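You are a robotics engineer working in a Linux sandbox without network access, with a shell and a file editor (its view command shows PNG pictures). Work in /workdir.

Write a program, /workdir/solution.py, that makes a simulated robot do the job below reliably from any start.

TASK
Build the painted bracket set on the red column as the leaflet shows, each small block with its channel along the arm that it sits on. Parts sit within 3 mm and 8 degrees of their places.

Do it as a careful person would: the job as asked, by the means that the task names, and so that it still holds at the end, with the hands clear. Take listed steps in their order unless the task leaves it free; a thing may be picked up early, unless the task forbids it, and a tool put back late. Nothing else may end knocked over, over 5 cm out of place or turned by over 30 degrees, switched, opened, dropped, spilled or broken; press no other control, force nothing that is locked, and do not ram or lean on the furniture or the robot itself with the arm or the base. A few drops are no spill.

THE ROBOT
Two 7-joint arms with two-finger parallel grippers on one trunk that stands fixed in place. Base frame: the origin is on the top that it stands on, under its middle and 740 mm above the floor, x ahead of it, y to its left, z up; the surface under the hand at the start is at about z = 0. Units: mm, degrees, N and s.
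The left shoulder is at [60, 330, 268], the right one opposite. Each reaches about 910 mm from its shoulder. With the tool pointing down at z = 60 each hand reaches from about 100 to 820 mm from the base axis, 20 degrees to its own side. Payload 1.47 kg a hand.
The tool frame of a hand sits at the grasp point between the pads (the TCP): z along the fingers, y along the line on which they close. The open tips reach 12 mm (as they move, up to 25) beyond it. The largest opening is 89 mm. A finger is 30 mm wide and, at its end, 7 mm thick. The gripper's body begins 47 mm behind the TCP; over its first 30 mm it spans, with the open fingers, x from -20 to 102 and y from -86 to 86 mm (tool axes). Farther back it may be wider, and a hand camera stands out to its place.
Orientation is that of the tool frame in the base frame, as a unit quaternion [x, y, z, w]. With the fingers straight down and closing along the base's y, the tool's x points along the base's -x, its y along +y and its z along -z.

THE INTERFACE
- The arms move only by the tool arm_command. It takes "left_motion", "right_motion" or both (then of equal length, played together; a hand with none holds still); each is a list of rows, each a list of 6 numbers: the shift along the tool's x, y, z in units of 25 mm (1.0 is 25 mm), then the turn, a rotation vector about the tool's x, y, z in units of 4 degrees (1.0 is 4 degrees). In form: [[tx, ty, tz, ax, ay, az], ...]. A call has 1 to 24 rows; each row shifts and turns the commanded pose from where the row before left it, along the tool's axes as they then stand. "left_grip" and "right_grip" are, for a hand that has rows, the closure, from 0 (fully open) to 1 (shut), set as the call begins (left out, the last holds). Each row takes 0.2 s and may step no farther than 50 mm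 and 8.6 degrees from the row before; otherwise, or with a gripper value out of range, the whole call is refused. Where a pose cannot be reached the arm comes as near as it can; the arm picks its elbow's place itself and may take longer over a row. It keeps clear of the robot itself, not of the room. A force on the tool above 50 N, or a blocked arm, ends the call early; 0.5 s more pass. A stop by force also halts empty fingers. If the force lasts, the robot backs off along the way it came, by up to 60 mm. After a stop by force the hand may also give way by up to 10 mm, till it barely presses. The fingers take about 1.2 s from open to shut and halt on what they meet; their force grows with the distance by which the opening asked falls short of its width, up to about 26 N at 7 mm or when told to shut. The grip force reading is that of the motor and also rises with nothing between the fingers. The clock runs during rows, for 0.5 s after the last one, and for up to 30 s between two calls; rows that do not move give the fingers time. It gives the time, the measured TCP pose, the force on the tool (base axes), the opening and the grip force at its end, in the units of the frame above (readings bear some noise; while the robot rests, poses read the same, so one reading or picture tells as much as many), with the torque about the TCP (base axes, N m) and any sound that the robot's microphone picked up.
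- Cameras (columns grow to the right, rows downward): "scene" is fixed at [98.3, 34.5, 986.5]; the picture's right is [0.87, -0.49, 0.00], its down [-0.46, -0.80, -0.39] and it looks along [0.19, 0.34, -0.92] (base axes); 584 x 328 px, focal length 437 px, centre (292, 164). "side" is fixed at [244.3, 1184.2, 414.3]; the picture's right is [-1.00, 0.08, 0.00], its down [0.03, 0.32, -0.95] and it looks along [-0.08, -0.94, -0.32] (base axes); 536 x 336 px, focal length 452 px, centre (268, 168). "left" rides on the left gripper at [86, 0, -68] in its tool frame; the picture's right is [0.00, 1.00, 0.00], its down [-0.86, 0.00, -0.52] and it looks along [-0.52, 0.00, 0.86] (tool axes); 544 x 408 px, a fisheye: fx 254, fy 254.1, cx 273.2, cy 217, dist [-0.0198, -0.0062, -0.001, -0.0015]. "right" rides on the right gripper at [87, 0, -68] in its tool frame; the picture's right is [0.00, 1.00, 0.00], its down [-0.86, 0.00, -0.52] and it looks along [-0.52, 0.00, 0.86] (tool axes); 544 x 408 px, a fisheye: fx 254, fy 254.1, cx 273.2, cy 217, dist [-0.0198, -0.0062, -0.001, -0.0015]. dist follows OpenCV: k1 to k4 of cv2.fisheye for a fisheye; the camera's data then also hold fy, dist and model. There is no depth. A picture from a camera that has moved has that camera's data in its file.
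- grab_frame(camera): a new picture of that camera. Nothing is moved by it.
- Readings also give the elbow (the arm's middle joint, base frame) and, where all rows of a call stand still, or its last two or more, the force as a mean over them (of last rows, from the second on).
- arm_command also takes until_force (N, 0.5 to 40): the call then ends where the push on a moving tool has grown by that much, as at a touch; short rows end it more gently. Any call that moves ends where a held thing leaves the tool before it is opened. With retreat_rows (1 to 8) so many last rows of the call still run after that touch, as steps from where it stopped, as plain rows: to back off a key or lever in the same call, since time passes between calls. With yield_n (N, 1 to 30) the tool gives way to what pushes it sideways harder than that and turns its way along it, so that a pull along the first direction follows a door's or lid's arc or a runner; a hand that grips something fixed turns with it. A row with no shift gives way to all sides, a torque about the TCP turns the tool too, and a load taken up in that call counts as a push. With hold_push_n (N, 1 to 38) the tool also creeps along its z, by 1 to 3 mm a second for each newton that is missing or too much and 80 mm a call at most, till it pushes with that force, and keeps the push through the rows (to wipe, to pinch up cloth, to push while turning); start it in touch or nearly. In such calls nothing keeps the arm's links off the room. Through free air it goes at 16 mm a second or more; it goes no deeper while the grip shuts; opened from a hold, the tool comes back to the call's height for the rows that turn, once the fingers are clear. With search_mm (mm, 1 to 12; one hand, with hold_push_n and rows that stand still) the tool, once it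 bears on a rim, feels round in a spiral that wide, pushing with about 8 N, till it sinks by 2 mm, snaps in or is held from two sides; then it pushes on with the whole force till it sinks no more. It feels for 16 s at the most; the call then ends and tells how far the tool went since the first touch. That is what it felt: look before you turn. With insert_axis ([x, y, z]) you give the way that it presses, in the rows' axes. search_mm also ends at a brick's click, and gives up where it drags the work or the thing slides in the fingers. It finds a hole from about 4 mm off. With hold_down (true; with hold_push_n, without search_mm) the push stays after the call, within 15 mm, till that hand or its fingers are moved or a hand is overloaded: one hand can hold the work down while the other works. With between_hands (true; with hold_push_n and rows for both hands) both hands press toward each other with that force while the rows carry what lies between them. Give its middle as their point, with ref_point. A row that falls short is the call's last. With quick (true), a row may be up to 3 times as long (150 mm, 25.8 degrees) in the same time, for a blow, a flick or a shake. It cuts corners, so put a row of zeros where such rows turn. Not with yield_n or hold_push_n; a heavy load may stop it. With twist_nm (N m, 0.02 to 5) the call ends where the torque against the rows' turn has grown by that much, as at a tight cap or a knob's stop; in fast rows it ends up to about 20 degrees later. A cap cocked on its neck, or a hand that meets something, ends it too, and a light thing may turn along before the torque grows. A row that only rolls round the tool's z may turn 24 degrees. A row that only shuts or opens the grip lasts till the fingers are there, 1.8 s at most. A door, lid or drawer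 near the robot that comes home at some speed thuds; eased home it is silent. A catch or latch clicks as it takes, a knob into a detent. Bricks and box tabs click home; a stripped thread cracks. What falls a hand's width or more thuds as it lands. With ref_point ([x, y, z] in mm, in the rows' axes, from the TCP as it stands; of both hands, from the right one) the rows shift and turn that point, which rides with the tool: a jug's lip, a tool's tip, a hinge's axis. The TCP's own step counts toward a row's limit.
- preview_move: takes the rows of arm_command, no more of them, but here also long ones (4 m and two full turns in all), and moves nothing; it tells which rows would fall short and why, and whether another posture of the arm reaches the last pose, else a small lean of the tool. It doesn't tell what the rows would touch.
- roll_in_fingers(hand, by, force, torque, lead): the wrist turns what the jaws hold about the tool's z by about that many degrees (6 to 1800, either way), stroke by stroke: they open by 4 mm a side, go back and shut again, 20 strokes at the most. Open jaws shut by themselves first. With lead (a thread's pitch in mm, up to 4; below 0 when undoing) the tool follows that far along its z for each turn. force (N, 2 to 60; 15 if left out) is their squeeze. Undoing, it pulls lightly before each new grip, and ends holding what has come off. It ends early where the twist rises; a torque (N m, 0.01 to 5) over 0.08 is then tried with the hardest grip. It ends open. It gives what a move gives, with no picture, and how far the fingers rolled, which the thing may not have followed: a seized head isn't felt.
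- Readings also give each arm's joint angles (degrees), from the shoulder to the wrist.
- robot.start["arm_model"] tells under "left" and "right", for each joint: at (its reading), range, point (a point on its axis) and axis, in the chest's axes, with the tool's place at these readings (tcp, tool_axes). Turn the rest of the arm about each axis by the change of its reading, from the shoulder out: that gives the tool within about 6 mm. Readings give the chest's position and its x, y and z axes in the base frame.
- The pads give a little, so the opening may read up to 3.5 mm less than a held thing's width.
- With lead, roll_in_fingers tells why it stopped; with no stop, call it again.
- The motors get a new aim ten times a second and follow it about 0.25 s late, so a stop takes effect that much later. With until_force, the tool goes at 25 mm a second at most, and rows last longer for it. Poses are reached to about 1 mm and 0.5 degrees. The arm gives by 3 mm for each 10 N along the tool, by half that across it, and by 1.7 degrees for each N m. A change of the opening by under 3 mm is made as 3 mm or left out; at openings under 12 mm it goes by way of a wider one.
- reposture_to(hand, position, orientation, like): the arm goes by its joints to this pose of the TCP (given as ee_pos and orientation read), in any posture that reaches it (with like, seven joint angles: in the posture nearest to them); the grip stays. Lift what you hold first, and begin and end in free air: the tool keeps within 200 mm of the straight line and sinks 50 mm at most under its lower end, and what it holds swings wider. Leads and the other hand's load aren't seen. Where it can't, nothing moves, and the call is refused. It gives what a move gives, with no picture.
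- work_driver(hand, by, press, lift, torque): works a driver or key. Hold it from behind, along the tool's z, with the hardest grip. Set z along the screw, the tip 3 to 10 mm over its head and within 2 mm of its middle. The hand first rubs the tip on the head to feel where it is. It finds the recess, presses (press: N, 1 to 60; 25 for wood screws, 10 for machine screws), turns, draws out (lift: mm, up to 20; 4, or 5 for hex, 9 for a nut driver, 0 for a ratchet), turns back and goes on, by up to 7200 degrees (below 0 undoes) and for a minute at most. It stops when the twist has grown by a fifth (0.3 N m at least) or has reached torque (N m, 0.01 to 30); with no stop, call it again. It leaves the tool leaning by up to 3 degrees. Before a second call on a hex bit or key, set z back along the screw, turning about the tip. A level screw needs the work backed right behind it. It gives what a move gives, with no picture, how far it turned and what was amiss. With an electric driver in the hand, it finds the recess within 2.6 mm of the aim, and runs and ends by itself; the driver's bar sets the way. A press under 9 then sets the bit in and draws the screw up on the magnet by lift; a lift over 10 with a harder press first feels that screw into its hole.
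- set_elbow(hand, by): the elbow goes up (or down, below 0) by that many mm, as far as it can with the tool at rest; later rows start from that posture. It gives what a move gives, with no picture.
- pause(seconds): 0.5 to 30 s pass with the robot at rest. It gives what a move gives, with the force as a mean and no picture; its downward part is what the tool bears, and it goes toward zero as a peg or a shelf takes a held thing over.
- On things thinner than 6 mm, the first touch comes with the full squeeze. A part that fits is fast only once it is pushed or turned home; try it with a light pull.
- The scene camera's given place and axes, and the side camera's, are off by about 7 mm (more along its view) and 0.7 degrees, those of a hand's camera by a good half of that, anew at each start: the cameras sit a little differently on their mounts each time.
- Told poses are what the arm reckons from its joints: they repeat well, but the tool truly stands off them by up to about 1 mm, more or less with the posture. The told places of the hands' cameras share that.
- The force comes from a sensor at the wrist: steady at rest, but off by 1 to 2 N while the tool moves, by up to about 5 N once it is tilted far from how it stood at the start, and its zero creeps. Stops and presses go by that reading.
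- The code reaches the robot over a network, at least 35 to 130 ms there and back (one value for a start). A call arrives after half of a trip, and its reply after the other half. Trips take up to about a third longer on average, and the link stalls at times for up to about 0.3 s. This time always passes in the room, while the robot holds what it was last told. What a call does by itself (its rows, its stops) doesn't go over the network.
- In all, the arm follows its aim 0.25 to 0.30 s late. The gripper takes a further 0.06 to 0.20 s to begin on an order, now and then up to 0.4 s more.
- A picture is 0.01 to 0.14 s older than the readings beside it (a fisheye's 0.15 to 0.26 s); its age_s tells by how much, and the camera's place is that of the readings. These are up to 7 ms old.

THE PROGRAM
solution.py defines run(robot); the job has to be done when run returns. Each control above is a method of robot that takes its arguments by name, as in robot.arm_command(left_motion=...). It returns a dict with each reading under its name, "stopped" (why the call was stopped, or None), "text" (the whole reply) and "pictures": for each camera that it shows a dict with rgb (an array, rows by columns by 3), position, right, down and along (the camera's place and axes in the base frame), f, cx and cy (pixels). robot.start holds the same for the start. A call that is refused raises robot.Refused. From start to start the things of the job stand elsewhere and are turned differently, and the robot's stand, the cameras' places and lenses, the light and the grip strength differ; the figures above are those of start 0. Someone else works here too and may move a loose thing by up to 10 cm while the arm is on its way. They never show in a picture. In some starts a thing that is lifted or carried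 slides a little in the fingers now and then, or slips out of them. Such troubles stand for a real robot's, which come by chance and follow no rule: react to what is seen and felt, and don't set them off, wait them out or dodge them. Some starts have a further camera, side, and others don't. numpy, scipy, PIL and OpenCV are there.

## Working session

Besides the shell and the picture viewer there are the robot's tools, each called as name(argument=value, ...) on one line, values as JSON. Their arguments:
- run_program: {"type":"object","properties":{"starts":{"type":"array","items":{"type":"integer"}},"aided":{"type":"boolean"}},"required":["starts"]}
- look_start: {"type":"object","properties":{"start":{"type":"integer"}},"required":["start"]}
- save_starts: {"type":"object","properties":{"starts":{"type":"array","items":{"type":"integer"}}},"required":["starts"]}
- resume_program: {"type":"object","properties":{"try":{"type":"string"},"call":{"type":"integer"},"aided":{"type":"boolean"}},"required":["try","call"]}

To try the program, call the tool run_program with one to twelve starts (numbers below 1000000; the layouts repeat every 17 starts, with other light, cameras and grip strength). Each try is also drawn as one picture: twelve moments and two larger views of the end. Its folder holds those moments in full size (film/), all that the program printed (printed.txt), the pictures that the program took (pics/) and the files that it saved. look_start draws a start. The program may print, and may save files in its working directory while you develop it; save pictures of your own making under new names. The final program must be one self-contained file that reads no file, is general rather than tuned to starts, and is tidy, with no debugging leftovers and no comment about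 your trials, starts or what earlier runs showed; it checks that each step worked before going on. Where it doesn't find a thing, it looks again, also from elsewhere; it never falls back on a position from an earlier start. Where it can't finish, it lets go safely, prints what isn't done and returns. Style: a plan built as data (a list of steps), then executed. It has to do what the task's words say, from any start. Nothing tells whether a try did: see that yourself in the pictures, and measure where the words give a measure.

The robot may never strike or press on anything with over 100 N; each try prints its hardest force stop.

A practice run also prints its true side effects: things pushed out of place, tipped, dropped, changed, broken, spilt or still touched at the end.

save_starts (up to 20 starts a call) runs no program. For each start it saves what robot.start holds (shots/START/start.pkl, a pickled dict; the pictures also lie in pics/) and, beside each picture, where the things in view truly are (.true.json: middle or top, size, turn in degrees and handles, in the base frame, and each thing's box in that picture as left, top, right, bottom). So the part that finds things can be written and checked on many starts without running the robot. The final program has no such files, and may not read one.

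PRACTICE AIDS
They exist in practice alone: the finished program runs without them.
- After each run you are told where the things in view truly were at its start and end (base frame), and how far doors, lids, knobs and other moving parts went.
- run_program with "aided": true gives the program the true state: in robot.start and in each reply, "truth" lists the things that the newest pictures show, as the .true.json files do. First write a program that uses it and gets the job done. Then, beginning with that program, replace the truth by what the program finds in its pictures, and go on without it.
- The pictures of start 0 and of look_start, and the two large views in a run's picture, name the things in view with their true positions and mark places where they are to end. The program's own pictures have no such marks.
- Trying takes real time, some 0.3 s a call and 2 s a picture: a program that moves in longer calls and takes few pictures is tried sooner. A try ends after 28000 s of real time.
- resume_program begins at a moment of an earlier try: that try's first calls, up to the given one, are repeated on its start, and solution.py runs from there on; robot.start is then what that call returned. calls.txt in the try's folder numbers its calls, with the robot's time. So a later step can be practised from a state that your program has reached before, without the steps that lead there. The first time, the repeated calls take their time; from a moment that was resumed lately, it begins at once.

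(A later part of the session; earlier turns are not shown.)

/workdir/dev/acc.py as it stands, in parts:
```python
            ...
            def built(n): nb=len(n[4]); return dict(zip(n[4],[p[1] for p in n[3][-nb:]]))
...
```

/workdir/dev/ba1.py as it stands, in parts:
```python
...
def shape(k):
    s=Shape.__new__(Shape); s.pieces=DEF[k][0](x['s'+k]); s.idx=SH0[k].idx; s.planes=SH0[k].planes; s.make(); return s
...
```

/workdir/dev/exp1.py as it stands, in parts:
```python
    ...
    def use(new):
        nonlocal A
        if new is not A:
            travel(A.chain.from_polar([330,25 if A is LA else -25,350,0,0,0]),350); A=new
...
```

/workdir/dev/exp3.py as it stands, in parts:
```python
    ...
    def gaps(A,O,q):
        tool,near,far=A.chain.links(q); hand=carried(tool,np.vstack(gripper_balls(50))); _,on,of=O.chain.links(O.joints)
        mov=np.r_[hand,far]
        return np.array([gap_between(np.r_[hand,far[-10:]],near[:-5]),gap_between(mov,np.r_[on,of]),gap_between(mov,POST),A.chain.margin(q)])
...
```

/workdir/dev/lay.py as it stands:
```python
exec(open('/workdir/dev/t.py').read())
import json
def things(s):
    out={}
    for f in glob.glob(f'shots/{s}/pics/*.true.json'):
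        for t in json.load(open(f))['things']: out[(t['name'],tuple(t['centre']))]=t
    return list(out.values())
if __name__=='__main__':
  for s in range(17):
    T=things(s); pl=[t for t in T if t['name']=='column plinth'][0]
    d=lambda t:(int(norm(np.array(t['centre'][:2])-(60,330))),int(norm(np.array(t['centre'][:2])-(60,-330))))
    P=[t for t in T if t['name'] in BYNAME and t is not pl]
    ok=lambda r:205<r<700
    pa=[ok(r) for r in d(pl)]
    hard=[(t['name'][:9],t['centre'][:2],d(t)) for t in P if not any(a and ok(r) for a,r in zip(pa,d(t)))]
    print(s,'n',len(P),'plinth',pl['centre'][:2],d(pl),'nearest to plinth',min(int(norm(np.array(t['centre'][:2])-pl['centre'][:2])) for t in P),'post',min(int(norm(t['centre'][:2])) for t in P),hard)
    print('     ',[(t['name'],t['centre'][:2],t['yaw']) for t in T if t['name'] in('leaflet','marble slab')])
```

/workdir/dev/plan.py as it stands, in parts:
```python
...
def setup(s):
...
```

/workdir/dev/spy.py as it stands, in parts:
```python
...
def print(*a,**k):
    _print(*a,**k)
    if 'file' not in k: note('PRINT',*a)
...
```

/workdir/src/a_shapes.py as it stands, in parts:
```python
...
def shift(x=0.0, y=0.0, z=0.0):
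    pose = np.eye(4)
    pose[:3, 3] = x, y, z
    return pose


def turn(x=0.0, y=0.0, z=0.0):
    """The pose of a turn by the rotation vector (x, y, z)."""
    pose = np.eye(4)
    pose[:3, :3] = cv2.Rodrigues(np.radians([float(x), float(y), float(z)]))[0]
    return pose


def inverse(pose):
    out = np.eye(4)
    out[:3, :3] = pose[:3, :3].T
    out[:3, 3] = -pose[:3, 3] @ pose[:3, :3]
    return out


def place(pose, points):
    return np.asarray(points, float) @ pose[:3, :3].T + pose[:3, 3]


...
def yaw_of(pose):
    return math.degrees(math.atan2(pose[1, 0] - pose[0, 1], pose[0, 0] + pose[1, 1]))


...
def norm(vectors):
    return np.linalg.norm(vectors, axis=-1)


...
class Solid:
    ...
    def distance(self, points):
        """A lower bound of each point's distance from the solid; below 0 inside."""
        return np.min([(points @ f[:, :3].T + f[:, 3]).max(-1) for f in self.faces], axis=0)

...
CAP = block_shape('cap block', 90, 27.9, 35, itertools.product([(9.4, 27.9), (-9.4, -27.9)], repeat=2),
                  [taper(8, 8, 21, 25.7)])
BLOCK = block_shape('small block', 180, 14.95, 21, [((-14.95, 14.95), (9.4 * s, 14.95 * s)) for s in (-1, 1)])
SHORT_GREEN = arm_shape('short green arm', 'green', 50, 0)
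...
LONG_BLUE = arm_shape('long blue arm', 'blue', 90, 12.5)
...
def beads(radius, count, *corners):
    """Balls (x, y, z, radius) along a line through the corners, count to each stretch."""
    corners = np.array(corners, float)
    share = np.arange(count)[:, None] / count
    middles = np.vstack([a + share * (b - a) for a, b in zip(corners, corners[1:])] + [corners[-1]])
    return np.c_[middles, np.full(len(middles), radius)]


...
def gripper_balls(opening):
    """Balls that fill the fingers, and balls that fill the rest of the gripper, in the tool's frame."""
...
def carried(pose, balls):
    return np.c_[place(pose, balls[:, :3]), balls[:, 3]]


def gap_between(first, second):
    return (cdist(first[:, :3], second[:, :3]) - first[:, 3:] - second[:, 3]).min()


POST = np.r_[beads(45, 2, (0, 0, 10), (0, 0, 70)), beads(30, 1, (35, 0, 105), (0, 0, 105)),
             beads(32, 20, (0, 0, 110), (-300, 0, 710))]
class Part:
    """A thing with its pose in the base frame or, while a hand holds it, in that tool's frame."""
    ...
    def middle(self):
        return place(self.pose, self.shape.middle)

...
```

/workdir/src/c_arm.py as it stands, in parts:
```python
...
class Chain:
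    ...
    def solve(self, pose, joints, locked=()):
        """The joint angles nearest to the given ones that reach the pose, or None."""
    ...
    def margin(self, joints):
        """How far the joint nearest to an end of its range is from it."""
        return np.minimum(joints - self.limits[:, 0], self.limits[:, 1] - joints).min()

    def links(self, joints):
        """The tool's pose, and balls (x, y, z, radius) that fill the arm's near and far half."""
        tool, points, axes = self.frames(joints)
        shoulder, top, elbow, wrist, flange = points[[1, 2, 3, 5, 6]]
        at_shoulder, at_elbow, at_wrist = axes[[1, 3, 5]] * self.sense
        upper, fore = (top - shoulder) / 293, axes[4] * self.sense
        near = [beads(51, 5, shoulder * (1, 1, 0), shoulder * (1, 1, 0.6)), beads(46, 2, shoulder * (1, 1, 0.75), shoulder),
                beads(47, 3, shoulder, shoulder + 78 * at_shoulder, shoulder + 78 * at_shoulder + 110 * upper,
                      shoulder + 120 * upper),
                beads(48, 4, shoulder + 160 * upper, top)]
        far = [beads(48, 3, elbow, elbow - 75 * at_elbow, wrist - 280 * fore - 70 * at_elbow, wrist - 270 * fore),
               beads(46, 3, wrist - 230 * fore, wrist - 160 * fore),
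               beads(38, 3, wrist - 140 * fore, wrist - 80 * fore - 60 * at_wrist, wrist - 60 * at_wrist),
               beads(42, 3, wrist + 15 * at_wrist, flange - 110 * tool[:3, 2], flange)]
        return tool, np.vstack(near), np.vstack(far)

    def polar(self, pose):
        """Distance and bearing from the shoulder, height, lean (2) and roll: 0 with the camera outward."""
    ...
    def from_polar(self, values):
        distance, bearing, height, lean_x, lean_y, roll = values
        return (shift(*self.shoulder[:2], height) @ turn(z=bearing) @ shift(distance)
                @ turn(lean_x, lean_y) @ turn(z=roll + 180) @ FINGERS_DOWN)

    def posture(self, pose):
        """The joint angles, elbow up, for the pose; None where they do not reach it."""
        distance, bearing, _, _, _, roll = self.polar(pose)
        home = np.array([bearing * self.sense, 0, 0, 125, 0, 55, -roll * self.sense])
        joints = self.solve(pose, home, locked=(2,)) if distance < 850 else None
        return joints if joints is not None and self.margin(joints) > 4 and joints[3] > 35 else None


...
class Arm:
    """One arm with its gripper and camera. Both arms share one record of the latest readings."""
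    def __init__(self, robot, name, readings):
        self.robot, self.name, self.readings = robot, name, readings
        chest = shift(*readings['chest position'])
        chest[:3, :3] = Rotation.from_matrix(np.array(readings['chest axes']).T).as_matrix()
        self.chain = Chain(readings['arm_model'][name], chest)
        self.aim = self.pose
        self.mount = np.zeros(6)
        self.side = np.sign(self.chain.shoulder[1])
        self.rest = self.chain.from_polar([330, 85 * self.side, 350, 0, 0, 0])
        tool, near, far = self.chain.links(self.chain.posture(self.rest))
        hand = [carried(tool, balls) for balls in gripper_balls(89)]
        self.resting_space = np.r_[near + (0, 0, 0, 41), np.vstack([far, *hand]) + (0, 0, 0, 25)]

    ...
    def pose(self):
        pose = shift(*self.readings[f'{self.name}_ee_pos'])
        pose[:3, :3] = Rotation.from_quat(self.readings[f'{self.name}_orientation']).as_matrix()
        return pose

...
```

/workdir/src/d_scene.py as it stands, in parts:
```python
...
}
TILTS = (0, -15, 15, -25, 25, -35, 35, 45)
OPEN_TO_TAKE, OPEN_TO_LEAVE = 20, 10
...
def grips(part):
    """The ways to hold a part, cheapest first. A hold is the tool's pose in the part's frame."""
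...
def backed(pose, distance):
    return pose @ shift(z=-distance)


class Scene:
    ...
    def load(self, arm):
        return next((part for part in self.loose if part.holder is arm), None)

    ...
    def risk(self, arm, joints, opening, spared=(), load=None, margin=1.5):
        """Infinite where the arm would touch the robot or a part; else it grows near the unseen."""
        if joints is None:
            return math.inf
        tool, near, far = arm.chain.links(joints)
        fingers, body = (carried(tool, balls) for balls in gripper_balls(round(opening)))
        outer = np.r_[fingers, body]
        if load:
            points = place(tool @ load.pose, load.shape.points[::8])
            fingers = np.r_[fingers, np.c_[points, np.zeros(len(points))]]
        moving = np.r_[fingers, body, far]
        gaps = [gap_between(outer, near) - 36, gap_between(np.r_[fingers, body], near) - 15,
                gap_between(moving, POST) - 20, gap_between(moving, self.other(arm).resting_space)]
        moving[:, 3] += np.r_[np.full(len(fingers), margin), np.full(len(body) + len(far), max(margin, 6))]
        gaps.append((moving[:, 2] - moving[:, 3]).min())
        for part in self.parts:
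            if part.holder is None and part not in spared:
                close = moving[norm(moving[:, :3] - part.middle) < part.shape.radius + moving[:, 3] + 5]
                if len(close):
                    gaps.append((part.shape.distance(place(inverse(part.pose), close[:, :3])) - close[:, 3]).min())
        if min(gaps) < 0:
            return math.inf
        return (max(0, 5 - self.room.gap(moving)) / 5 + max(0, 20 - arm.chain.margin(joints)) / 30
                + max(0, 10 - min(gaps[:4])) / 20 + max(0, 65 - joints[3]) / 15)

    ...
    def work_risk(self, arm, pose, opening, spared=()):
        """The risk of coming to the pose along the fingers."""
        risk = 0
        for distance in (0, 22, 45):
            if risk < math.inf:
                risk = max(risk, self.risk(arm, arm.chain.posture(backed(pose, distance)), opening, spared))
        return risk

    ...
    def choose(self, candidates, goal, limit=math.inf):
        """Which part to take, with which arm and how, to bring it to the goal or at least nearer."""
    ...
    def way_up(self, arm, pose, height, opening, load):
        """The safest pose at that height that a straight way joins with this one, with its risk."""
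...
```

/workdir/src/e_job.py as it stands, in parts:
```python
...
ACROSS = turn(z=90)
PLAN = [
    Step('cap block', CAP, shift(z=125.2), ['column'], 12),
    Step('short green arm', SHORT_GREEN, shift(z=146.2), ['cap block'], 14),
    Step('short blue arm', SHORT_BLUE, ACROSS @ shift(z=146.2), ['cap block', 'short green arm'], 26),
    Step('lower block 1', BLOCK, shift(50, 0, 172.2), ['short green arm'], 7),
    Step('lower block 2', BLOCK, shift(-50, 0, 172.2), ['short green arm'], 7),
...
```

```bash
cd /workdir && cat > /tmp/gd2.py <<'E'
exec(open('/workdir/dev/t.py').read())
rows=pickle.load(open('/tmp/rows.pkl','rb')); C,N=pickle.load(open('runs/016_start3/log.pkl','rb'))
arms={n:Arm(None,n,dict(C[0][2])) for n in ('left','right')}; L=arms['left']; sh=L.chain.shoulder
base=beads(46,16,sh*(1,1,0),sh*(1,1,.58)); top=beads(46,8,sh*(1,1,.58),sh)
T=[]
for h,op,why,P,s in rows:
    if P is None or 'body' not in why: continue
    f,b=gripper_balls(op); grp=[f,b[:5],b[5:7],b[7:11],b[11:13],b[13:]]
    g=[gap_between(carried(P,x),base) for x in grp]; gt=gap_between(carried(P,np.r_[f,b]),top)
    q=arms[h].chain.posture(P); gw=gown=-1
    if q is not None:
        _,near,far=arms[h].chain.links(q); gw=gap_between(far[-14:],base); gown=gap_between(carried(P,np.r_[f,b]),near[6:])
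    T.append((h[0],op,int(np.argmin(g)),round(min(g)),np.round(g).astype(int),round(gt),round(gw),round(gown),round(norm(P[:2,3]-sh[:2])),round(P[2,3]),s))
T.sort(key=lambda t:(t[2],t[3]))
import collections
for k in range(6):
    print('group',['fingers','body','camera','mount','back','knuckles'][k],[(t[0],t[3],t[5],t[9]) for t in T if t[2]==k])
E
OMP_NUM_THREADS=1 python3 /tmp/gd2.py | tr -d " '" | cut -c1-1500
```

```text
groupfingers[(l,23,66,25),(r,26,63,45),(l,27,70,25),(l,28,65,25),(l,29,40,110),(l,29,41,110),(l,30,22,200),(l,30,30,110),(l,30,35,110),(l,31,42,110),(r,31,74,25),(l,32,74,45),(l,32,32,110),(l,33,26,200),(l,33,59,25),(l,35,65,25),(l,36,58,35),(r,36,76,45),(l,37,53,25),(l,37,27,200),(l,38,55,35),(r,38,48,70),(l,39,58,70),(l,39,28,200),(l,39,51,70),(l,40,69,70),(l,40,65,45),(l,40,46,35),(l,40,44,35),(l,41,72,45),(l,48,22,200),(l,49,18,200),(l,53,27,200),(l,54,25,200),(l,56,21,200),(l,60,25,200),(l,64,27,200),(l,66,38,200),(l,67,30,200),(l,69,37,200),(l,69,33,200)]
groupbody[(r,31,35,35),(l,38,39,70),(l,97,97,45),(l,100,101,45),(l,105,105,45),(l,110,110,45)]
groupcamera[(r,13,16,25),(r,16,18,35),(r,16,16,70),(r,17,22,35),(r,19,23,25),(l,21,24,25),(l,22,23,35),(l,23,24,35),(l,24,22,70),(r,24,27,35),(r,25,35,35),(l,26,33,25),(l,27,24,110),(r,28,26,70),(r,29,29,45),(l,30,31,35),(r,31,32,45),(l,32,16,110),(l,32,36,25),(l,34,19,110),(l,38,35,110),(l,64,25,200),(l,65,75,25),(l,67,31,200),(l,86,105,25)]
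groupmount[]
groupback[(r,25,28,25),(l,32,32,45),(l,103,104,25),(l,109,109,45),(l,119,119,45)]
groupknuckles[(l,18,18,110),(l,19,19,110),(r,21,30,70),(r,22,32,70),(r,22,30,70),(l,25,37,70),(l,25,24,110),(l,26,26,110),(l,26,26,110),(l,27,52,45),(l,27,57,35),(l,29,29,110),(l,29,46,45),(l,30,30,110),(l,30,30,110),(l,32,33,110),(l,32,42,70),(l,32,40,70),(l,32,47,45),(l,33,52,45),(l,34,34,110),(l,34,54,35),(r,34,65,25),(r,35,43,35),(l,36,36,110),(l,37,47,70),(l,38,38,110),(r,38,68,25),(l,39,66,35),(l,41,63,35),(l,41,63,25),(l,41,62,45),(l,42,66,35),(l,43,56,45),(l,46,66,35),(l,47,77,35),(l,47,71,25),(l,48,61,35),(l,48,68,25),(r,49,60,25),(l,62,18,200),(l,71,83,45),(l,73,87,45),(l,74,24,200),(l,74,88,35),(l,75,23,200),(l,101,105,45)]
```

```bash
cd /workdir && cat > /tmp/gd3.py <<'E'
exec(open('/workdir/dev/t.py').read())
import matplotlib; matplotlib.use('Agg'); import matplotlib.pyplot as plt
rows=pickle.load(open('/tmp/rows.pkl','rb')); C,N=pickle.load(open('runs/016_start3/log.pkl','rb'))
sh=Arm(None,'left',dict(C[0][2])).chain.shoulder
fig,ax=plt.subplots(1,3,figsize=(16,6))
for h,op,why,P,s in rows:
    if P is None or 'body' not in why or s>10: continue
    f,b=gripper_balls(op); B=carried(P,np.r_[f,b]); d=norm(B[:,:2]-sh[:2])-B[:,3]; k=d.argmin(); v=B[k,:2]-sh[:2]
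    kk=k-len(f); c='k' if kk<0 else 'b' if kk<5 else 'r' if kk<7 else 'm' if kk<13 else 'g'; mk='o' if op==50 else 'x'
    ax[0].plot(math.degrees(math.atan2(v[1],v[0])),d[k],c+mk); ax[1].plot(d[k],B[k,2],c+mk)
    # base axis in the tool frame, at the height of the nearest ball
    q=place(inverse(P),(*sh[:2],B[k,2])); ax[2].plot(q[0],abs(q[1]),c+mk)
ax[0].set_ylim(40,130); ax[1].set_xlim(40,130); ax[2].set_aspect('equal'); [a.grid() for a in ax]
plt.tight_layout(); plt.savefig('v/a.png',dpi=85)
E
OMP_NUM_THREADS=1 python3 /tmp/gd3.py
```

```text
Traceback (most recent call last):
  File "/tmp/gd3.py", line 2, in <module>
    import matplotlib; matplotlib.use('Agg'); import matplotlib.pyplot as plt
    ^^^^^^^^^^^^^^^^^
ModuleNotFoundError: No module named 'matplotlib'
```

View /workdir/v/a.png

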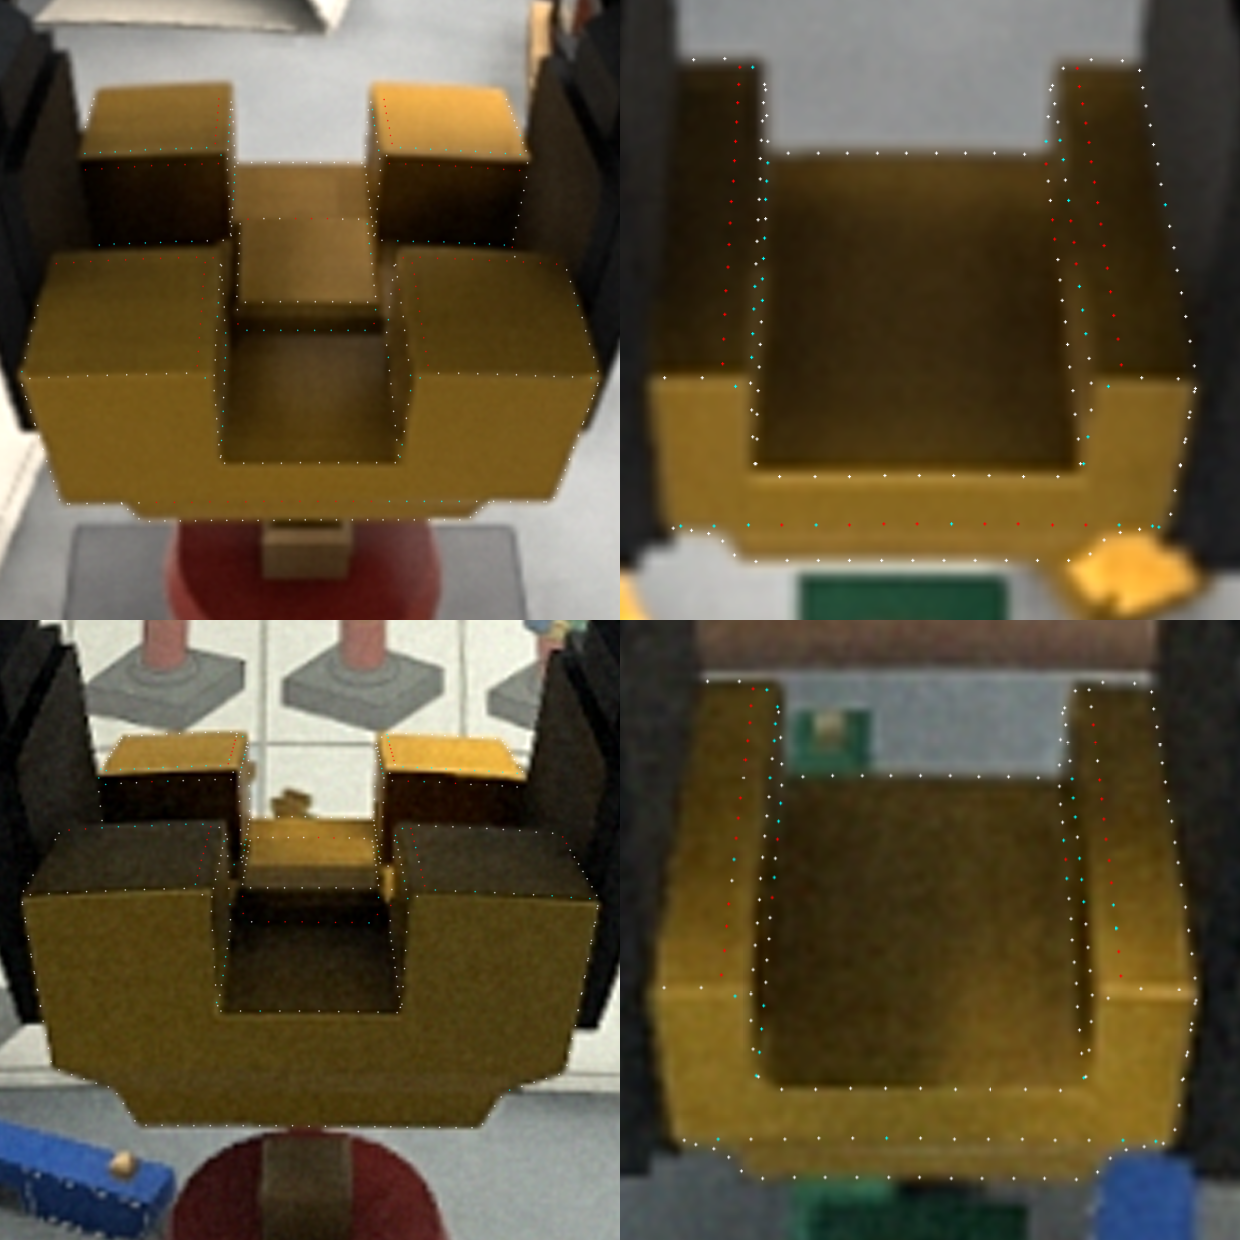

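```bash
cd /workdir && cat > /tmp/gd3.py <<'E'
exec(open('/workdir/dev/t.py').read())
from scipy.optimize import least_squares
rows=pickle.load(open('/tmp/rows.pkl','rb')); C,N=pickle.load(open('runs/016_start3/log.pkl','rb'))
sh=Arm(None,'left',dict(C[0][2])).chain.shoulder
D=[(h,op,P) for h,op,why,P,s in rows if P is not None and 'body' in why and s<=10 and P[2,3]<150]
print(len(D))
for fixed in (None,89):
    E=[]
    for h,op,P in D:
        f,b=gripper_balls(fixed or op); B=carried(P,np.r_[f,b]); g=np.r_[np.where(f[:,3]<5,0,1),[2]*5,[3]*2,[4]*4,[5]*2,[6]*(len(b)-13)]
        E.append((B,g))
    def res(x,who=False):
        r=[]
        for B,g in E:
            d=norm(B[:,:2]-sh[:2]-x[11:13])-B[:,3]-np.interp(B[:,2],[0,60,120,200],x[:4])-x[4:11][g]; r.append((d.min(),g[d.argmin()]) if who else d.min())
        return r if who else np.r_[r,x[4:11]*.15,x[11:13]*.1]
    s=least_squares(res,np.r_[85,80,75,75,np.zeros(9)],loss='cauchy',f_scale=2); r=res(s.x,True)
    print(fixed,s.x,round(s.cost)); 
    for k in range(7): print('  ',k,sorted(int(round(a)) for a,g in r if g==k))
E
OMP_NUM_THREADS=1 python3 /tmp/gd3.py
```

```text
86
None [74.38 84.73 68.27 61.17 -7.43 -8.58  3.92 -8.6  -0.    3.74 -0.89 11.61  3.23] 310
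   0 [-9, -4, -4, -3, -2, -1, -1, -1, -1, -1, -1, -1, 0, 0, 0, 0, 0, 1, 1, 1, 1, 1, 2, 3, 3, 4]
   1 []
   2 [70, 80]
   3 [-2, -1, -1, 0, 0, 0, 0, 0, 0, 0, 3, 4, 7, 17, 35, 48]
   4 []
   5 [0, 0, 66, 75, 85]
   6 [-11, -10, -10, -6, -5, -5, -5, -5, -4, -3, -3, -3, -2, -2, 0, 0, 0, 0, 0, 1, 1, 1, 2, 2, 3, 4, 4, 5, 5, 7, 9, 32, 32, 33, 60, 62, 62]
89 [61.64 73.06 54.58 48.9  -1.13 -5.09  0.    0.19  0.   13.77 -1.29 17.75  2.56] 351
   0 [-14, -9, -9, -7, -6, -5, -2, -2, -2, -1, -1, -1, -1, 0, 0, 0, 0, 0, 1, 1, 1, 1, 2, 3, 3, 3, 5, 10]
   1 [0]
   2 []
   3 [-3, -2, -2, -2, -1, -1, 0, 0, 1, 1, 1, 3, 4, 7, 7, 18, 33, 46]
   4 []
   5 [-2, 0, 1, 65, 71, 82]
   6 [-12, -9, -8, -7, -7, -6, -5, -4, -4, -3, -2, -1, 0, 0, 0, 1, 1, 1, 2, 3, 4, 8, 8, 10, 13, 40, 41, 41, 53, 55, 69, 70, 83]
```

```bash
cd /workdir && cat >> /tmp/gd3.py <<'E'
print('---- per-contact list (bearing, radial gap, height, group, opening)')
L=[]
for h,op,P in D:
    f,b=gripper_balls(op); B=carried(P,np.r_[f,b]); g=np.r_[np.where(f[:,3]<5,0,1),[2]*5,[3]*2,[4]*4,[5]*2,[6]*(len(b)-13)]
    d=norm(B[:,:2]-sh[:2])-B[:,3]; k=(d+0.1*B[:,2]).argmin(); v=B[k,:2]-sh[:2]
    if d[k]<110: L.append((int(g[k]),int(math.degrees(math.atan2(v[1],v[0]))),int(d[k]),int(B[k,2])))
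for k in range(7): print(k,[l[1:] for l in sorted(L) if l[0]==k])
E
OMP_NUM_THREADS=1 python3 /tmp/gd3.py | sed -n '/----/,$p' | tr -d ' '
```

```text
----per-contactlist(bearing,radialgap,height,group,opening)
0[(-64,68,24),(-60,82,40),(-56,77,44),(-50,79,9),(-47,80,40),(-41,82,57),(-39,81,36),(-28,83,67),(-23,84,69),(-20,85,34),(-14,75,101),(-10,80,22),(-4,76,16),(-1,74,109),(-1,86,44),(0,76,107),(7,77,105),(8,85,69),(9,85,32),(20,83,22),(21,84,69),(23,86,30),(23,86,47),(30,72,16),(41,78,27),(42,74,104),(42,75,107),(44,81,34)]
1[(13,83,55)]
2[(-49,77,125)]
3[(-70,62,124),(-59,58,131),(-46,61,159),(-42,64,124),(-33,71,105),(-25,67,176),(-16,61,209),(-10,69,124),(0,74,151),(8,72,114),(11,69,180),(12,69,141),(21,64,209),(29,77,124),(42,68,141),(51,80,180)]
4[]
5[]
6[(-71,72,82),(-68,80,78),(-60,70,107),(-53,72,74),(-51,64,160),(-44,93,76),(-40,75,155),(-38,84,70),(-33,88,72),(-28,92,76),(-27,77,142),(-26,79,89),(-25,83,109),(-21,86,84),(-12,77,99),(-12,93,67),(-11,84,102),(-7,72,151),(0,78,111),(1,93,66),(1,94,62),(9,70,165),(20,93,79),(25,75,160),(38,88,88),(46,74,95),(56,80,155)]
```

```bash
cd /workdir && python3 - <<'E'
p='src/c_arm.py'; s=open(p).read()
s=s.replace("beads(51, 5, shoulder * (1, 1, 0), shoulder * (1, 1, 0.6)), beads(46, 2, shoulder * (1, 1, 0.75), shoulder),",
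 "beads(53, 1, shoulder * (1, 1, 0.15), shoulder * (1, 1, 0.22)),\n                beads(43, 6, shoulder * (1, 1, 0.35), shoulder),")
s=s.replace("np.r_[near + (0, 0, 0, 41), np.vstack([far, *hand]) + (0, 0, 0, 25)]","np.r_[near + (0, 0, 0, 30), np.vstack([far, *hand]) + (0, 0, 0, 20)]")
open(p,'w').write(s)
p='src/d_scene.py'; s=open(p).read()
s=s.replace("gap_between(outer, near) - 36, gap_between(np.r_[fingers, body], near) - 15,","gap_between(outer, near) - 28, gap_between(np.r_[fingers, body], near) - 10,")
s=s.replace("gap_between(moving, POST) - 20,","gap_between(moving, POST) - 14,")
s=s.replace("max(0, 10 - min(gaps[:4])) / 20","(max(0, 18 - min(gaps[:4])) / 9) ** 2")
open(p,'w').write(s)
E
(OMP_NUM_THREADS=1 python3 dev/plan.py 0 > /tmp/p0.txt 2>&1 & OMP_NUM_THREADS=1 python3 dev/plan.py 1 > /tmp/p1.txt 2>&1; wait); cat /tmp/p0.txt /tmp/p1.txt | sort -n | cut -c1-300
cat > /tmp/nb.py <<'E'
exec(open('/workdir/dev/plan.py').read().split("if __name__=='__main__':\n  for s in range(int")[0])
for s,xy in ((0,(192,333)),(7,(159,375))):
    S,arms,col=setup(s); b=min(S.loose,key=lambda p:norm(p.middle[:2]-xy)); print(s,yaw_of(b.pose),arms[0].chain.polar(b.pose)[:2])
    for stage in (0,1):
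      if stage:
        S.loose=[b]
        for st in PLAN[:-1]: S.built[st.name]=Part(st.shape,col.pose@st.place)
      print([(a.name[0],int(round(yaw_of(g.hold@turn(x=180)))),round(g.cost,1),round(r,1)) for g in grips(b) for a in arms for r in [S.work_risk(a,b.pose@g.hold,50,[b])] if r<99])
E
OMP_NUM_THREADS=1 python3 /tmp/nb.py
```

```text
0 4 lower b 2:l8.0 lower b 3:l8.1 lower b 4:l8.0 long grrm:l3.3 upper b 1:l8.0 upper b 2:l8.3 upper b 3:l11.1 upper block 4:NONE
1 5 short grm:l5.6 lower b 1:l3.0 lower b 3:l8.0 lower b 4:l8.0 upper b 1:l5.3 upper b 2:l7.5 upper b 4:l3.5
2 4 long grrm:l5.6 upper b 1:l3.0 upper b 3:l3.4
3 4 short grm:r3.1 upper b 4:l3.1
4 3 long grrm:l3.5 upper b 4:l3.3
5 4 lower b 4:r3.2 long grrm:l7.4
6 4 upper b 2:l3.2
7 5 lower b 2:l3.5 lower b 3:l8.3 lower b 4:l11.6 upper b 1:l13.6 upper b 2:l8.0 upper b 3:l8.2 upper block 4:NONE
8 4 short grm:r3.1 long grrm:r3.1
9 3 lower b 1:l3.0 lower b 4:l3.2 upper b 3:r3.3
10 4 cap block:l3.0 lower b 2:l3.0 lower b 3:r3.5
11 5 lower b 2:l8.6 lower b 3:l3.2 lower b 4:r5.1 upper b 2:l5.4
12 4 lower b 3:l3.1 upper b 1:l4.1
13 4 lower b 4:l3.1 upper b 3:l5.2
14 4 long grrm:r6.4 upper b 4:l3.1
15 5 short brm:l3.1 lower b 1:l3.5 lower b 2:l3.0 lower b 3:l9.9R lower b 3:l3.3 upper b 2:r3.3
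16 4 lower b 1:l3.0 lower b 2:l3.0 lower b 3:l3.0 lower b 4:l5.8 long grrm:l3.5 upper b 2:r5.2
0 178.0 [132.17   1.33]
[('l', 90, 4.5, np.float64(3.1))]
[('l', 90, 4.5, np.float64(3.1))]
7 145.0 [108.93  24.4 ]
[]
[]
```

```bash
cd /workdir && cat > /tmp/nb.py <<'E'
exec(open('/workdir/dev/plan.py').read().split("if __name__=='__main__':\n  for s in range(int")[0])
def setrest(a,r,b):
    a.rest=a.chain.from_polar([r,b*a.side,350,0,0,0]); tool,near,far=a.chain.links(a.chain.posture(a.rest))
    a.resting_space=np.r_[near+(0,0,0,30),np.vstack([far,*[carried(tool,x) for x in gripper_balls(89)]])+(0,0,0,20)]
for s,xy in ((0,(192,333)),(7,(159,375)),(15,None),(1,None),(11,None),(16,None)):
    S,arms,col=setup(s); b=min(S.loose,key=lambda p:norm(p.middle[:2]-(xy or (60,330)))); print(s,b.shape.name,round(yaw_of(b.pose)),arms[0].chain.polar(b.pose)[:2])
    S.loose=[b]
    for rb in (85,130,170):
      setrest(arms[0],280,rb)
      print('  ',rb,[(a.name[0],int(round(yaw_of(g.hold@turn(x=180)))),round(g.cost,1),round(float(r),1)) for g in grips(b) for a in arms[1:] for r in [S.work_risk(a,b.pose@g.hold,50,[b])] if r<99][:7])
    a=arms[0]; res=[]
    for g in grips(b):
        for q3 in (0,-30,30,-50,50,-70,70,-90,90):
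            rs=[]
            for d in (0,45):
                P=backed(b.pose@g.hold,d); pol=a.chain.polar(P); home=np.array([pol[1]*a.chain.sense-q3*.7,0,q3,125,0,55,-pol[5]*a.chain.sense])
                q=a.chain.solve(P,home,locked=(2,)); rs.append(S.risk(a,q if q is not None and a.chain.margin(q)>2 else None,50,[b]))
            if max(rs)<99: res.append((int(round(yaw_of(g.hold@turn(x=180)))),g.cost,q3,round(float(max(rs)),1)))
    print('   left',sorted(res,key=lambda r:r[3])[:8])
print(arms[0].chain.limits.tolist())
E
OMP_NUM_THREADS=1 python3 /tmp/nb.py | tr -d "'"
```

```text
0 small block 178 [132.17   1.33]
   85 []
   130 [(r, 0, 2.5, 4.2)]
   170 [(r, 0, 2.5, 4.2)]
   left [(0, 2.5, 70, 2.8), (0, 2.5, 50, 2.9), (0, 2.5, 30, 3.0), (90, 4.5, -30, 3.0), (90, 4.5, -50, 3.0), (90, 4.5, 0, 3.1), (90, 4.5, -70, 3.1), (90, 4.5, 30, 3.3)]
7 small block 145 [108.93  24.4 ]
   85 []
   130 []
   170 []
   left [(90, 3.5, -50, 2.3), (90, 3.5, -70, 2.3), (90, 3.5, -30, 2.4)]
15 small block 114 [150.88  13.02]
   85 [(r, -180, 3.5, 0.8), (r, 0, 3.5, 0.8)]
   130 [(r, -180, 2.5, 0.0), (r, 0, 2.5, 0.0), (r, -180, 3.5, 0.0), (r, 0, 3.5, 0.0)]
   170 [(r, -180, 2.5, 0.0), (r, 0, 2.5, 0.0), (r, -180, 3.5, 0.0), (r, 0, 3.5, 0.0)]
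   left [(-180, 3.5, -50, 0.3), (-180, 3.5, -70, 0.3), (-180, 3.5, 0, 0.4), (-180, 3.5, -30, 0.4), (-180, 3.5, 30, 0.4), (-180, 3.5, 50, 0.4), (-180, 3.5, 70, 0.4), (0, 3.5, 0, 0.4)]
1 small block 77 [113.94 -43.15]
   85 [(r, -90, 2.5, 1.3), (r, -90, 3.5, 0.5), (r, 0, 3.5, 3.3), (r, 90, 3.5, 1.2), (r, 0, 4.5, 3.4), (r, 90, 4.5, 0.3)]
   130 [(r, -90, 2.5, 0.7), (r, -90, 3.5, 0.5), (r, 0, 3.5, 3.3), (r, 90, 3.5, 1.2), (r, 0, 4.5, 3.4), (r, 90, 4.5, 0.3)]
   170 [(r, -90, 1.5, 2.0), (r, -90, 2.5, 0.7), (r, -90, 3.5, 0.5), (r, 0, 3.5, 3.3), (r, 90, 3.5, 1.2), (r, 0, 4.5, 3.4), (r, 90, 4.5, 0.3)]
   left [(-90, 3.5, 50, 0.4), (-90, 3.5, 70, 0.4), (-90, 3.5, 0, 0.5), (-90, 3.5, -30, 0.5), (-90, 3.5, 30, 0.5), (-90, 3.5, -50, 0.5), (-90, 3.5, -70, 0.5), (-90, 2.5, 50, 0.8)]
11 small block -83 [109.34  63.55]
   85 []
   130 []
   170 []
   left [(-180, 3.5, 30, 1.5), (-180, 3.5, -50, 1.5), (-180, 3.5, 50, 1.5), (-180, 3.5, -70, 1.5), (-180, 3.5, 70, 1.5), (-180, 3.5, 0, 1.6), (-180, 3.5, -30, 1.6), (-180, 2.5, 50, 2.0)]
16 small block 90 [139.21 -27.84]
   85 [(r, -180, 2.5, 0.0), (r, 0, 2.5, 0.6), (r, 90, 2.5, 0.4), (r, -180, 3.5, 0.0), (r, 0, 3.5, 0.0), (r, 90, 3.5, 0.0), (r, 0, 4.5, 0.0)]
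   130 [(r, -90, 1.5, 1.9), (r, -180, 2.5, 0.0), (r, 0, 2.5, 0.0), (r, 90, 2.5, 0.1), (r, -180, 3.5, 0.0), (r, 0, 3.5, 0.0), (r, 90, 3.5, 0.0)]
   170 [(r, -180, 1.5, 0.6), (r, -90, 1.5, 0.2), (r, 0, 1.5, 0.4), (r, -180, 2.5, 0.0), (r, 0, 2.5, 0.0), (r, 90, 2.5, 0.1), (r, -180, 3.5, 0.0)]
   left [(90, 3.5, -70, 0.1), (-180, 3.5, -70, 0.2), (-180, 3.5, 0, 0.3), (-180, 3.5, -30, 0.3), (-180, 3.5, 30, 0.3), (-180, 3.5, -50, 0.3), (-180, 3.5, 50, 0.3), (-180, 3.5, 70, 0.3)]
[[-175.0, 175.0], [-116.0, 118.0], [-175.0, 175.0], [-3.0, 181.0], [-175.0, 175.0], [-95.0, 178.0], [-175.0, 175.0]]
```

```bash
cd /workdir && cat > /tmp/nb2.py <<'E'
exec(open('/workdir/dev/plan.py').read().split("if __name__=='__main__':\n  for s in range(int")[0])
for s,xy in ((0,(192,333)),(7,(159,375))):
    S,arms,col=setup(s); b=min(S.loose,key=lambda p:norm(p.middle[:2]-(xy or (60,330)))); a=arms[0]
    for g in grips(b):
        P=b.pose@g.hold; pol=a.chain.polar(P)
        if pol[3]**2+pol[4]**2<1 or pol[4]<10: continue
        home=np.array([pol[1]*a.chain.sense,0,0,125,0,55,-pol[5]*a.chain.sense]); q=a.chain.solve(P,home,locked=(2,))
        tool,near,far=a.chain.links(q); f,bd=(carried(tool,x) for x in gripper_balls(50))
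        parts=min((round(float((p.shape.distance(place(inverse(p.pose),np.r_[f,bd,far][:,:3]))-np.r_[f,bd,far][:,3]).min())),p.shape.name) for p in S.parts if p is not b)
        print(s,pol.round(),q.round(),'gap f',round(gap_between(f,near)),'b',round(gap_between(bd,near)),parts,[round(S.risk(a,a.chain.posture(backed(P,d)),50,[b]),1) for d in (0,22,45)],round(S.way_up(a,backed(P,45),300,50,None)[0],1))
E
OMP_NUM_THREADS=1 python3 /tmp/nb2.py | tr -d "'" | sed 's/np.float64//g; s/  */ /g'
```

```text
0 [139. 1. 31. 1. 15. -3.] [ -0. -33. 0. 182. -1. 46. -2.] gap f 70 b 69 (20, column) [inf, inf, inf] 0.1
0 [139. 1. 31. 1. 15. 177.] [ -0. -33. 0. 182. -1. 46. 178.] gap f 70 b 11 (32, column) [inf, inf, inf] inf
0 [143. 1. 32. 1. 25. -3.] [ 0. -18. 0. 172. -1. 51. -1.] gap f 71 b 92 (4, column) [inf, (0.3), (0.2)] 0.0
0 [143. 1. 32. 1. 25. 177.] [ 0. -18. 0. 172. -1. 51. 179.] gap f 71 b 32 (20, column) [inf, inf, inf] inf
0 [146. 1. 32. 2. 35. -3.] [ 0. -6. 0. 163. -1. 58. -1.] gap f 72 b 103 (-13, column) [inf, inf, inf] 0.0
0 [146. 1. 32. 2. 35. 177.] [ 0. -6. 0. 163. -1. 58. 179.] gap f 72 b 54 (13, column) [inf, inf, inf] inf
0 [150. 1. 32. 2. 45. 177.] [ 1. 5. 0. 155. -1. 65. 179.] gap f 74 b 76 (4, column) [inf, inf, inf] inf
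7 [114. 26. 31. -7. 13. 29.] [-35. -46. 0. 188. 7. 52. 16.] gap f 35 b 41 (21, column) [inf, inf, inf] 0.1
7 [ 114. 26. 31. -7. 13. -151.] [ -35. -46. 0. 188. 7. 52. -164.] gap f 35 b 3 (22, small block) [inf, inf, inf] 0.9
7 [115. 20. 32. 20. 14. -55.] [ 2. -33. 0. 182. -17. 53. -20.] gap f 25 b 26 (16, small block) [inf, inf, inf] 0.1
7 [118. 27. 32. -12. 22. 28.] [-38. -26. 0. 178. 9. 52. 10.] gap f 36 b 52 (4, column) [inf, (0.7), (0.4)] 0.1
7 [115. 20. 32. 20. 14. 125.] [ 2. -33. 0. 182. -17. 53. 160.] gap f 25 b 26 (16, small block) [inf, inf, inf] 0.1
7 [ 118. 27. 32. -12. 22. -152.] [ -38. -26. 0. 178. 9. 52. -170.] gap f 36 b 16 (22, small block) [inf, inf, (3.5)] 0.2
7 [117. 18. 32. 28. 21. -53.] [ 8. -17. 0. 174. -19. 56. -12.] gap f 27 b 35 (12, small block) [inf, (2.4), (0.4)] 0.1
7 [121. 28. 32. -16. 31. 27.] [-41. -12. 0. 169. 10. 57. 6.] gap f 37 b 62 (-6, column) [inf, inf, (0.1)] 0.0
7 [117. 18. 32. 28. 21. 127.] [ 8. -17. 0. 174. -19. 56. 168.] gap f 27 b 35 (15, small block) [inf, (2.4), (0.5)] 0.1
7 [ 121. 28. 32. -16. 31. -153.] [ -41. -12. 0. 169. 10. 57. -174.] gap f 37 b 33 (20, small block) [inf, inf, inf] 0.2
7 [119. 17. 32. 36. 28. 128.] [ 12. -3. 0. 166. -19. 61. 172.] gap f 28 b 43 (15, small block) [inf, inf, (0.5)] 0.1
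7 [ 124. 28. 32. -20. 40. -153.] [ -43. 1. 0. 161. 10. 63. -176.] gap f 38 b 52 (11, column) [inf, inf, inf] inf
```

```bash
cd /workdir && python3 - <<'E'
p='src/c_arm.py'; s=open(p).read()
s=s.replace("self.margin(joints) > 4 and","self.margin(joints) > 2 and")
open(p,'w').write(s)
p='src/d_scene.py'; s=open(p).read()
s=s.replace("TILTS = (0, -15, 15, -25, 25, -35, 35, 45)","TILTS = (0, -12, 12, -20, 20, -25, 25, -30, 30, -35, 35, 45)")
s=s.replace("max(margin, 6))]","max(margin, 4))]")
open(p,'w').write(s)
E
cat > /tmp/mc.py <<'E'
exec(open('/workdir/dev/plan.py').read().split("if __name__=='__main__':\n  for s in range(int")[0])
for s,xy in ((0,(192,333)),(7,(159,375))):
    S,arms,col=setup(s); b=min(S.loose,key=lambda p:norm(p.middle[:2]-xy)); S.loose=[p for p in S.loose if p.shape is BLOCK]; r=[]
    for st in PLAN:
        c=S.choose([b],col.pose@PLAN[-1].place); r.append(c and (c.arm.name[0],round(c.cost,1),c.direct))
        S.built[st.name]=Part(st.shape,col.pose@st.place)
    print(s,r[:12])
S,arms,col=setup(7); col.pose=shift(380,450)@ACROSS; rng=np.random.default_rng(0)
for sh in (BLOCK,CAP,SHORT_GREEN,LONG_BLUE):
  out=[]
  for r in (0,15,30,50):
    cs=[]
    for k in range(16):
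        P=turn(z=rng.uniform(0,360)); b=Part(sh,P); d=turn(z=rng.uniform(-60,70))[:3,0]
        for R in range(90,300,2):
            b.pose=shift(*(60,330,0)+d*R)@P
            if norm(place(b.pose,sh.points)[:,:2]-(60,330)).min()>88+r: break
        S.loose=[b]; c=S.choose([b],col.pose@[s for s in PLAN if s.shape is sh][0].place); cs.append(c.cost if c else 99)
    out.append((r,sum(c>50 for c in cs),round(float(np.median(cs)),1)))
  print(sh.name,out,flush=True)
E
OMP_NUM_THREADS=1 python3 /tmp/mc.py | tr -d "'" | sed 's/np.float64//g; s/np.True_/T/g; s/np.False_/F/g; s/  */ /g'
```

```text
0 [(l, (4.6), True), (l, (4.6), True), (l, (12.3), True), (l, (12.4), True), (l, (12.4), True), (l, (12.4), True), (l, (12.4), True), (l, (12.4), True), (l, (12.4), True), (l, (12.4), True), (l, (12.4), True), (l, (12.4), True)]
7 [(l, (7.0), True), (l, (7.0), True), (l, (7.0), True), (l, (7.0), True), (l, (7.0), True), (l, (7.0), True), None, None, None, None, None, None]
small block [(0, np.int64(0), 6.5), (15, np.int64(0), 5.5), (30, np.int64(0), 4.6), (50, np.int64(0), 4.4)]
cap block [(0, np.int64(0), 5.5), (15, np.int64(0), 4.6), (30, np.int64(0), 4.5), (50, np.int64(0), 3.0)]
short green arm [(0, np.int64(0), 5.1), (15, np.int64(0), 3.7), (30, np.int64(0), 3.8), (50, np.int64(0), 2.8)]
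long blue arm [(0, np.int64(0), 4.5), (15, np.int64(0), 2.9), (30, np.int64(0), 2.9), (50, np.int64(0), 0.6)]
```

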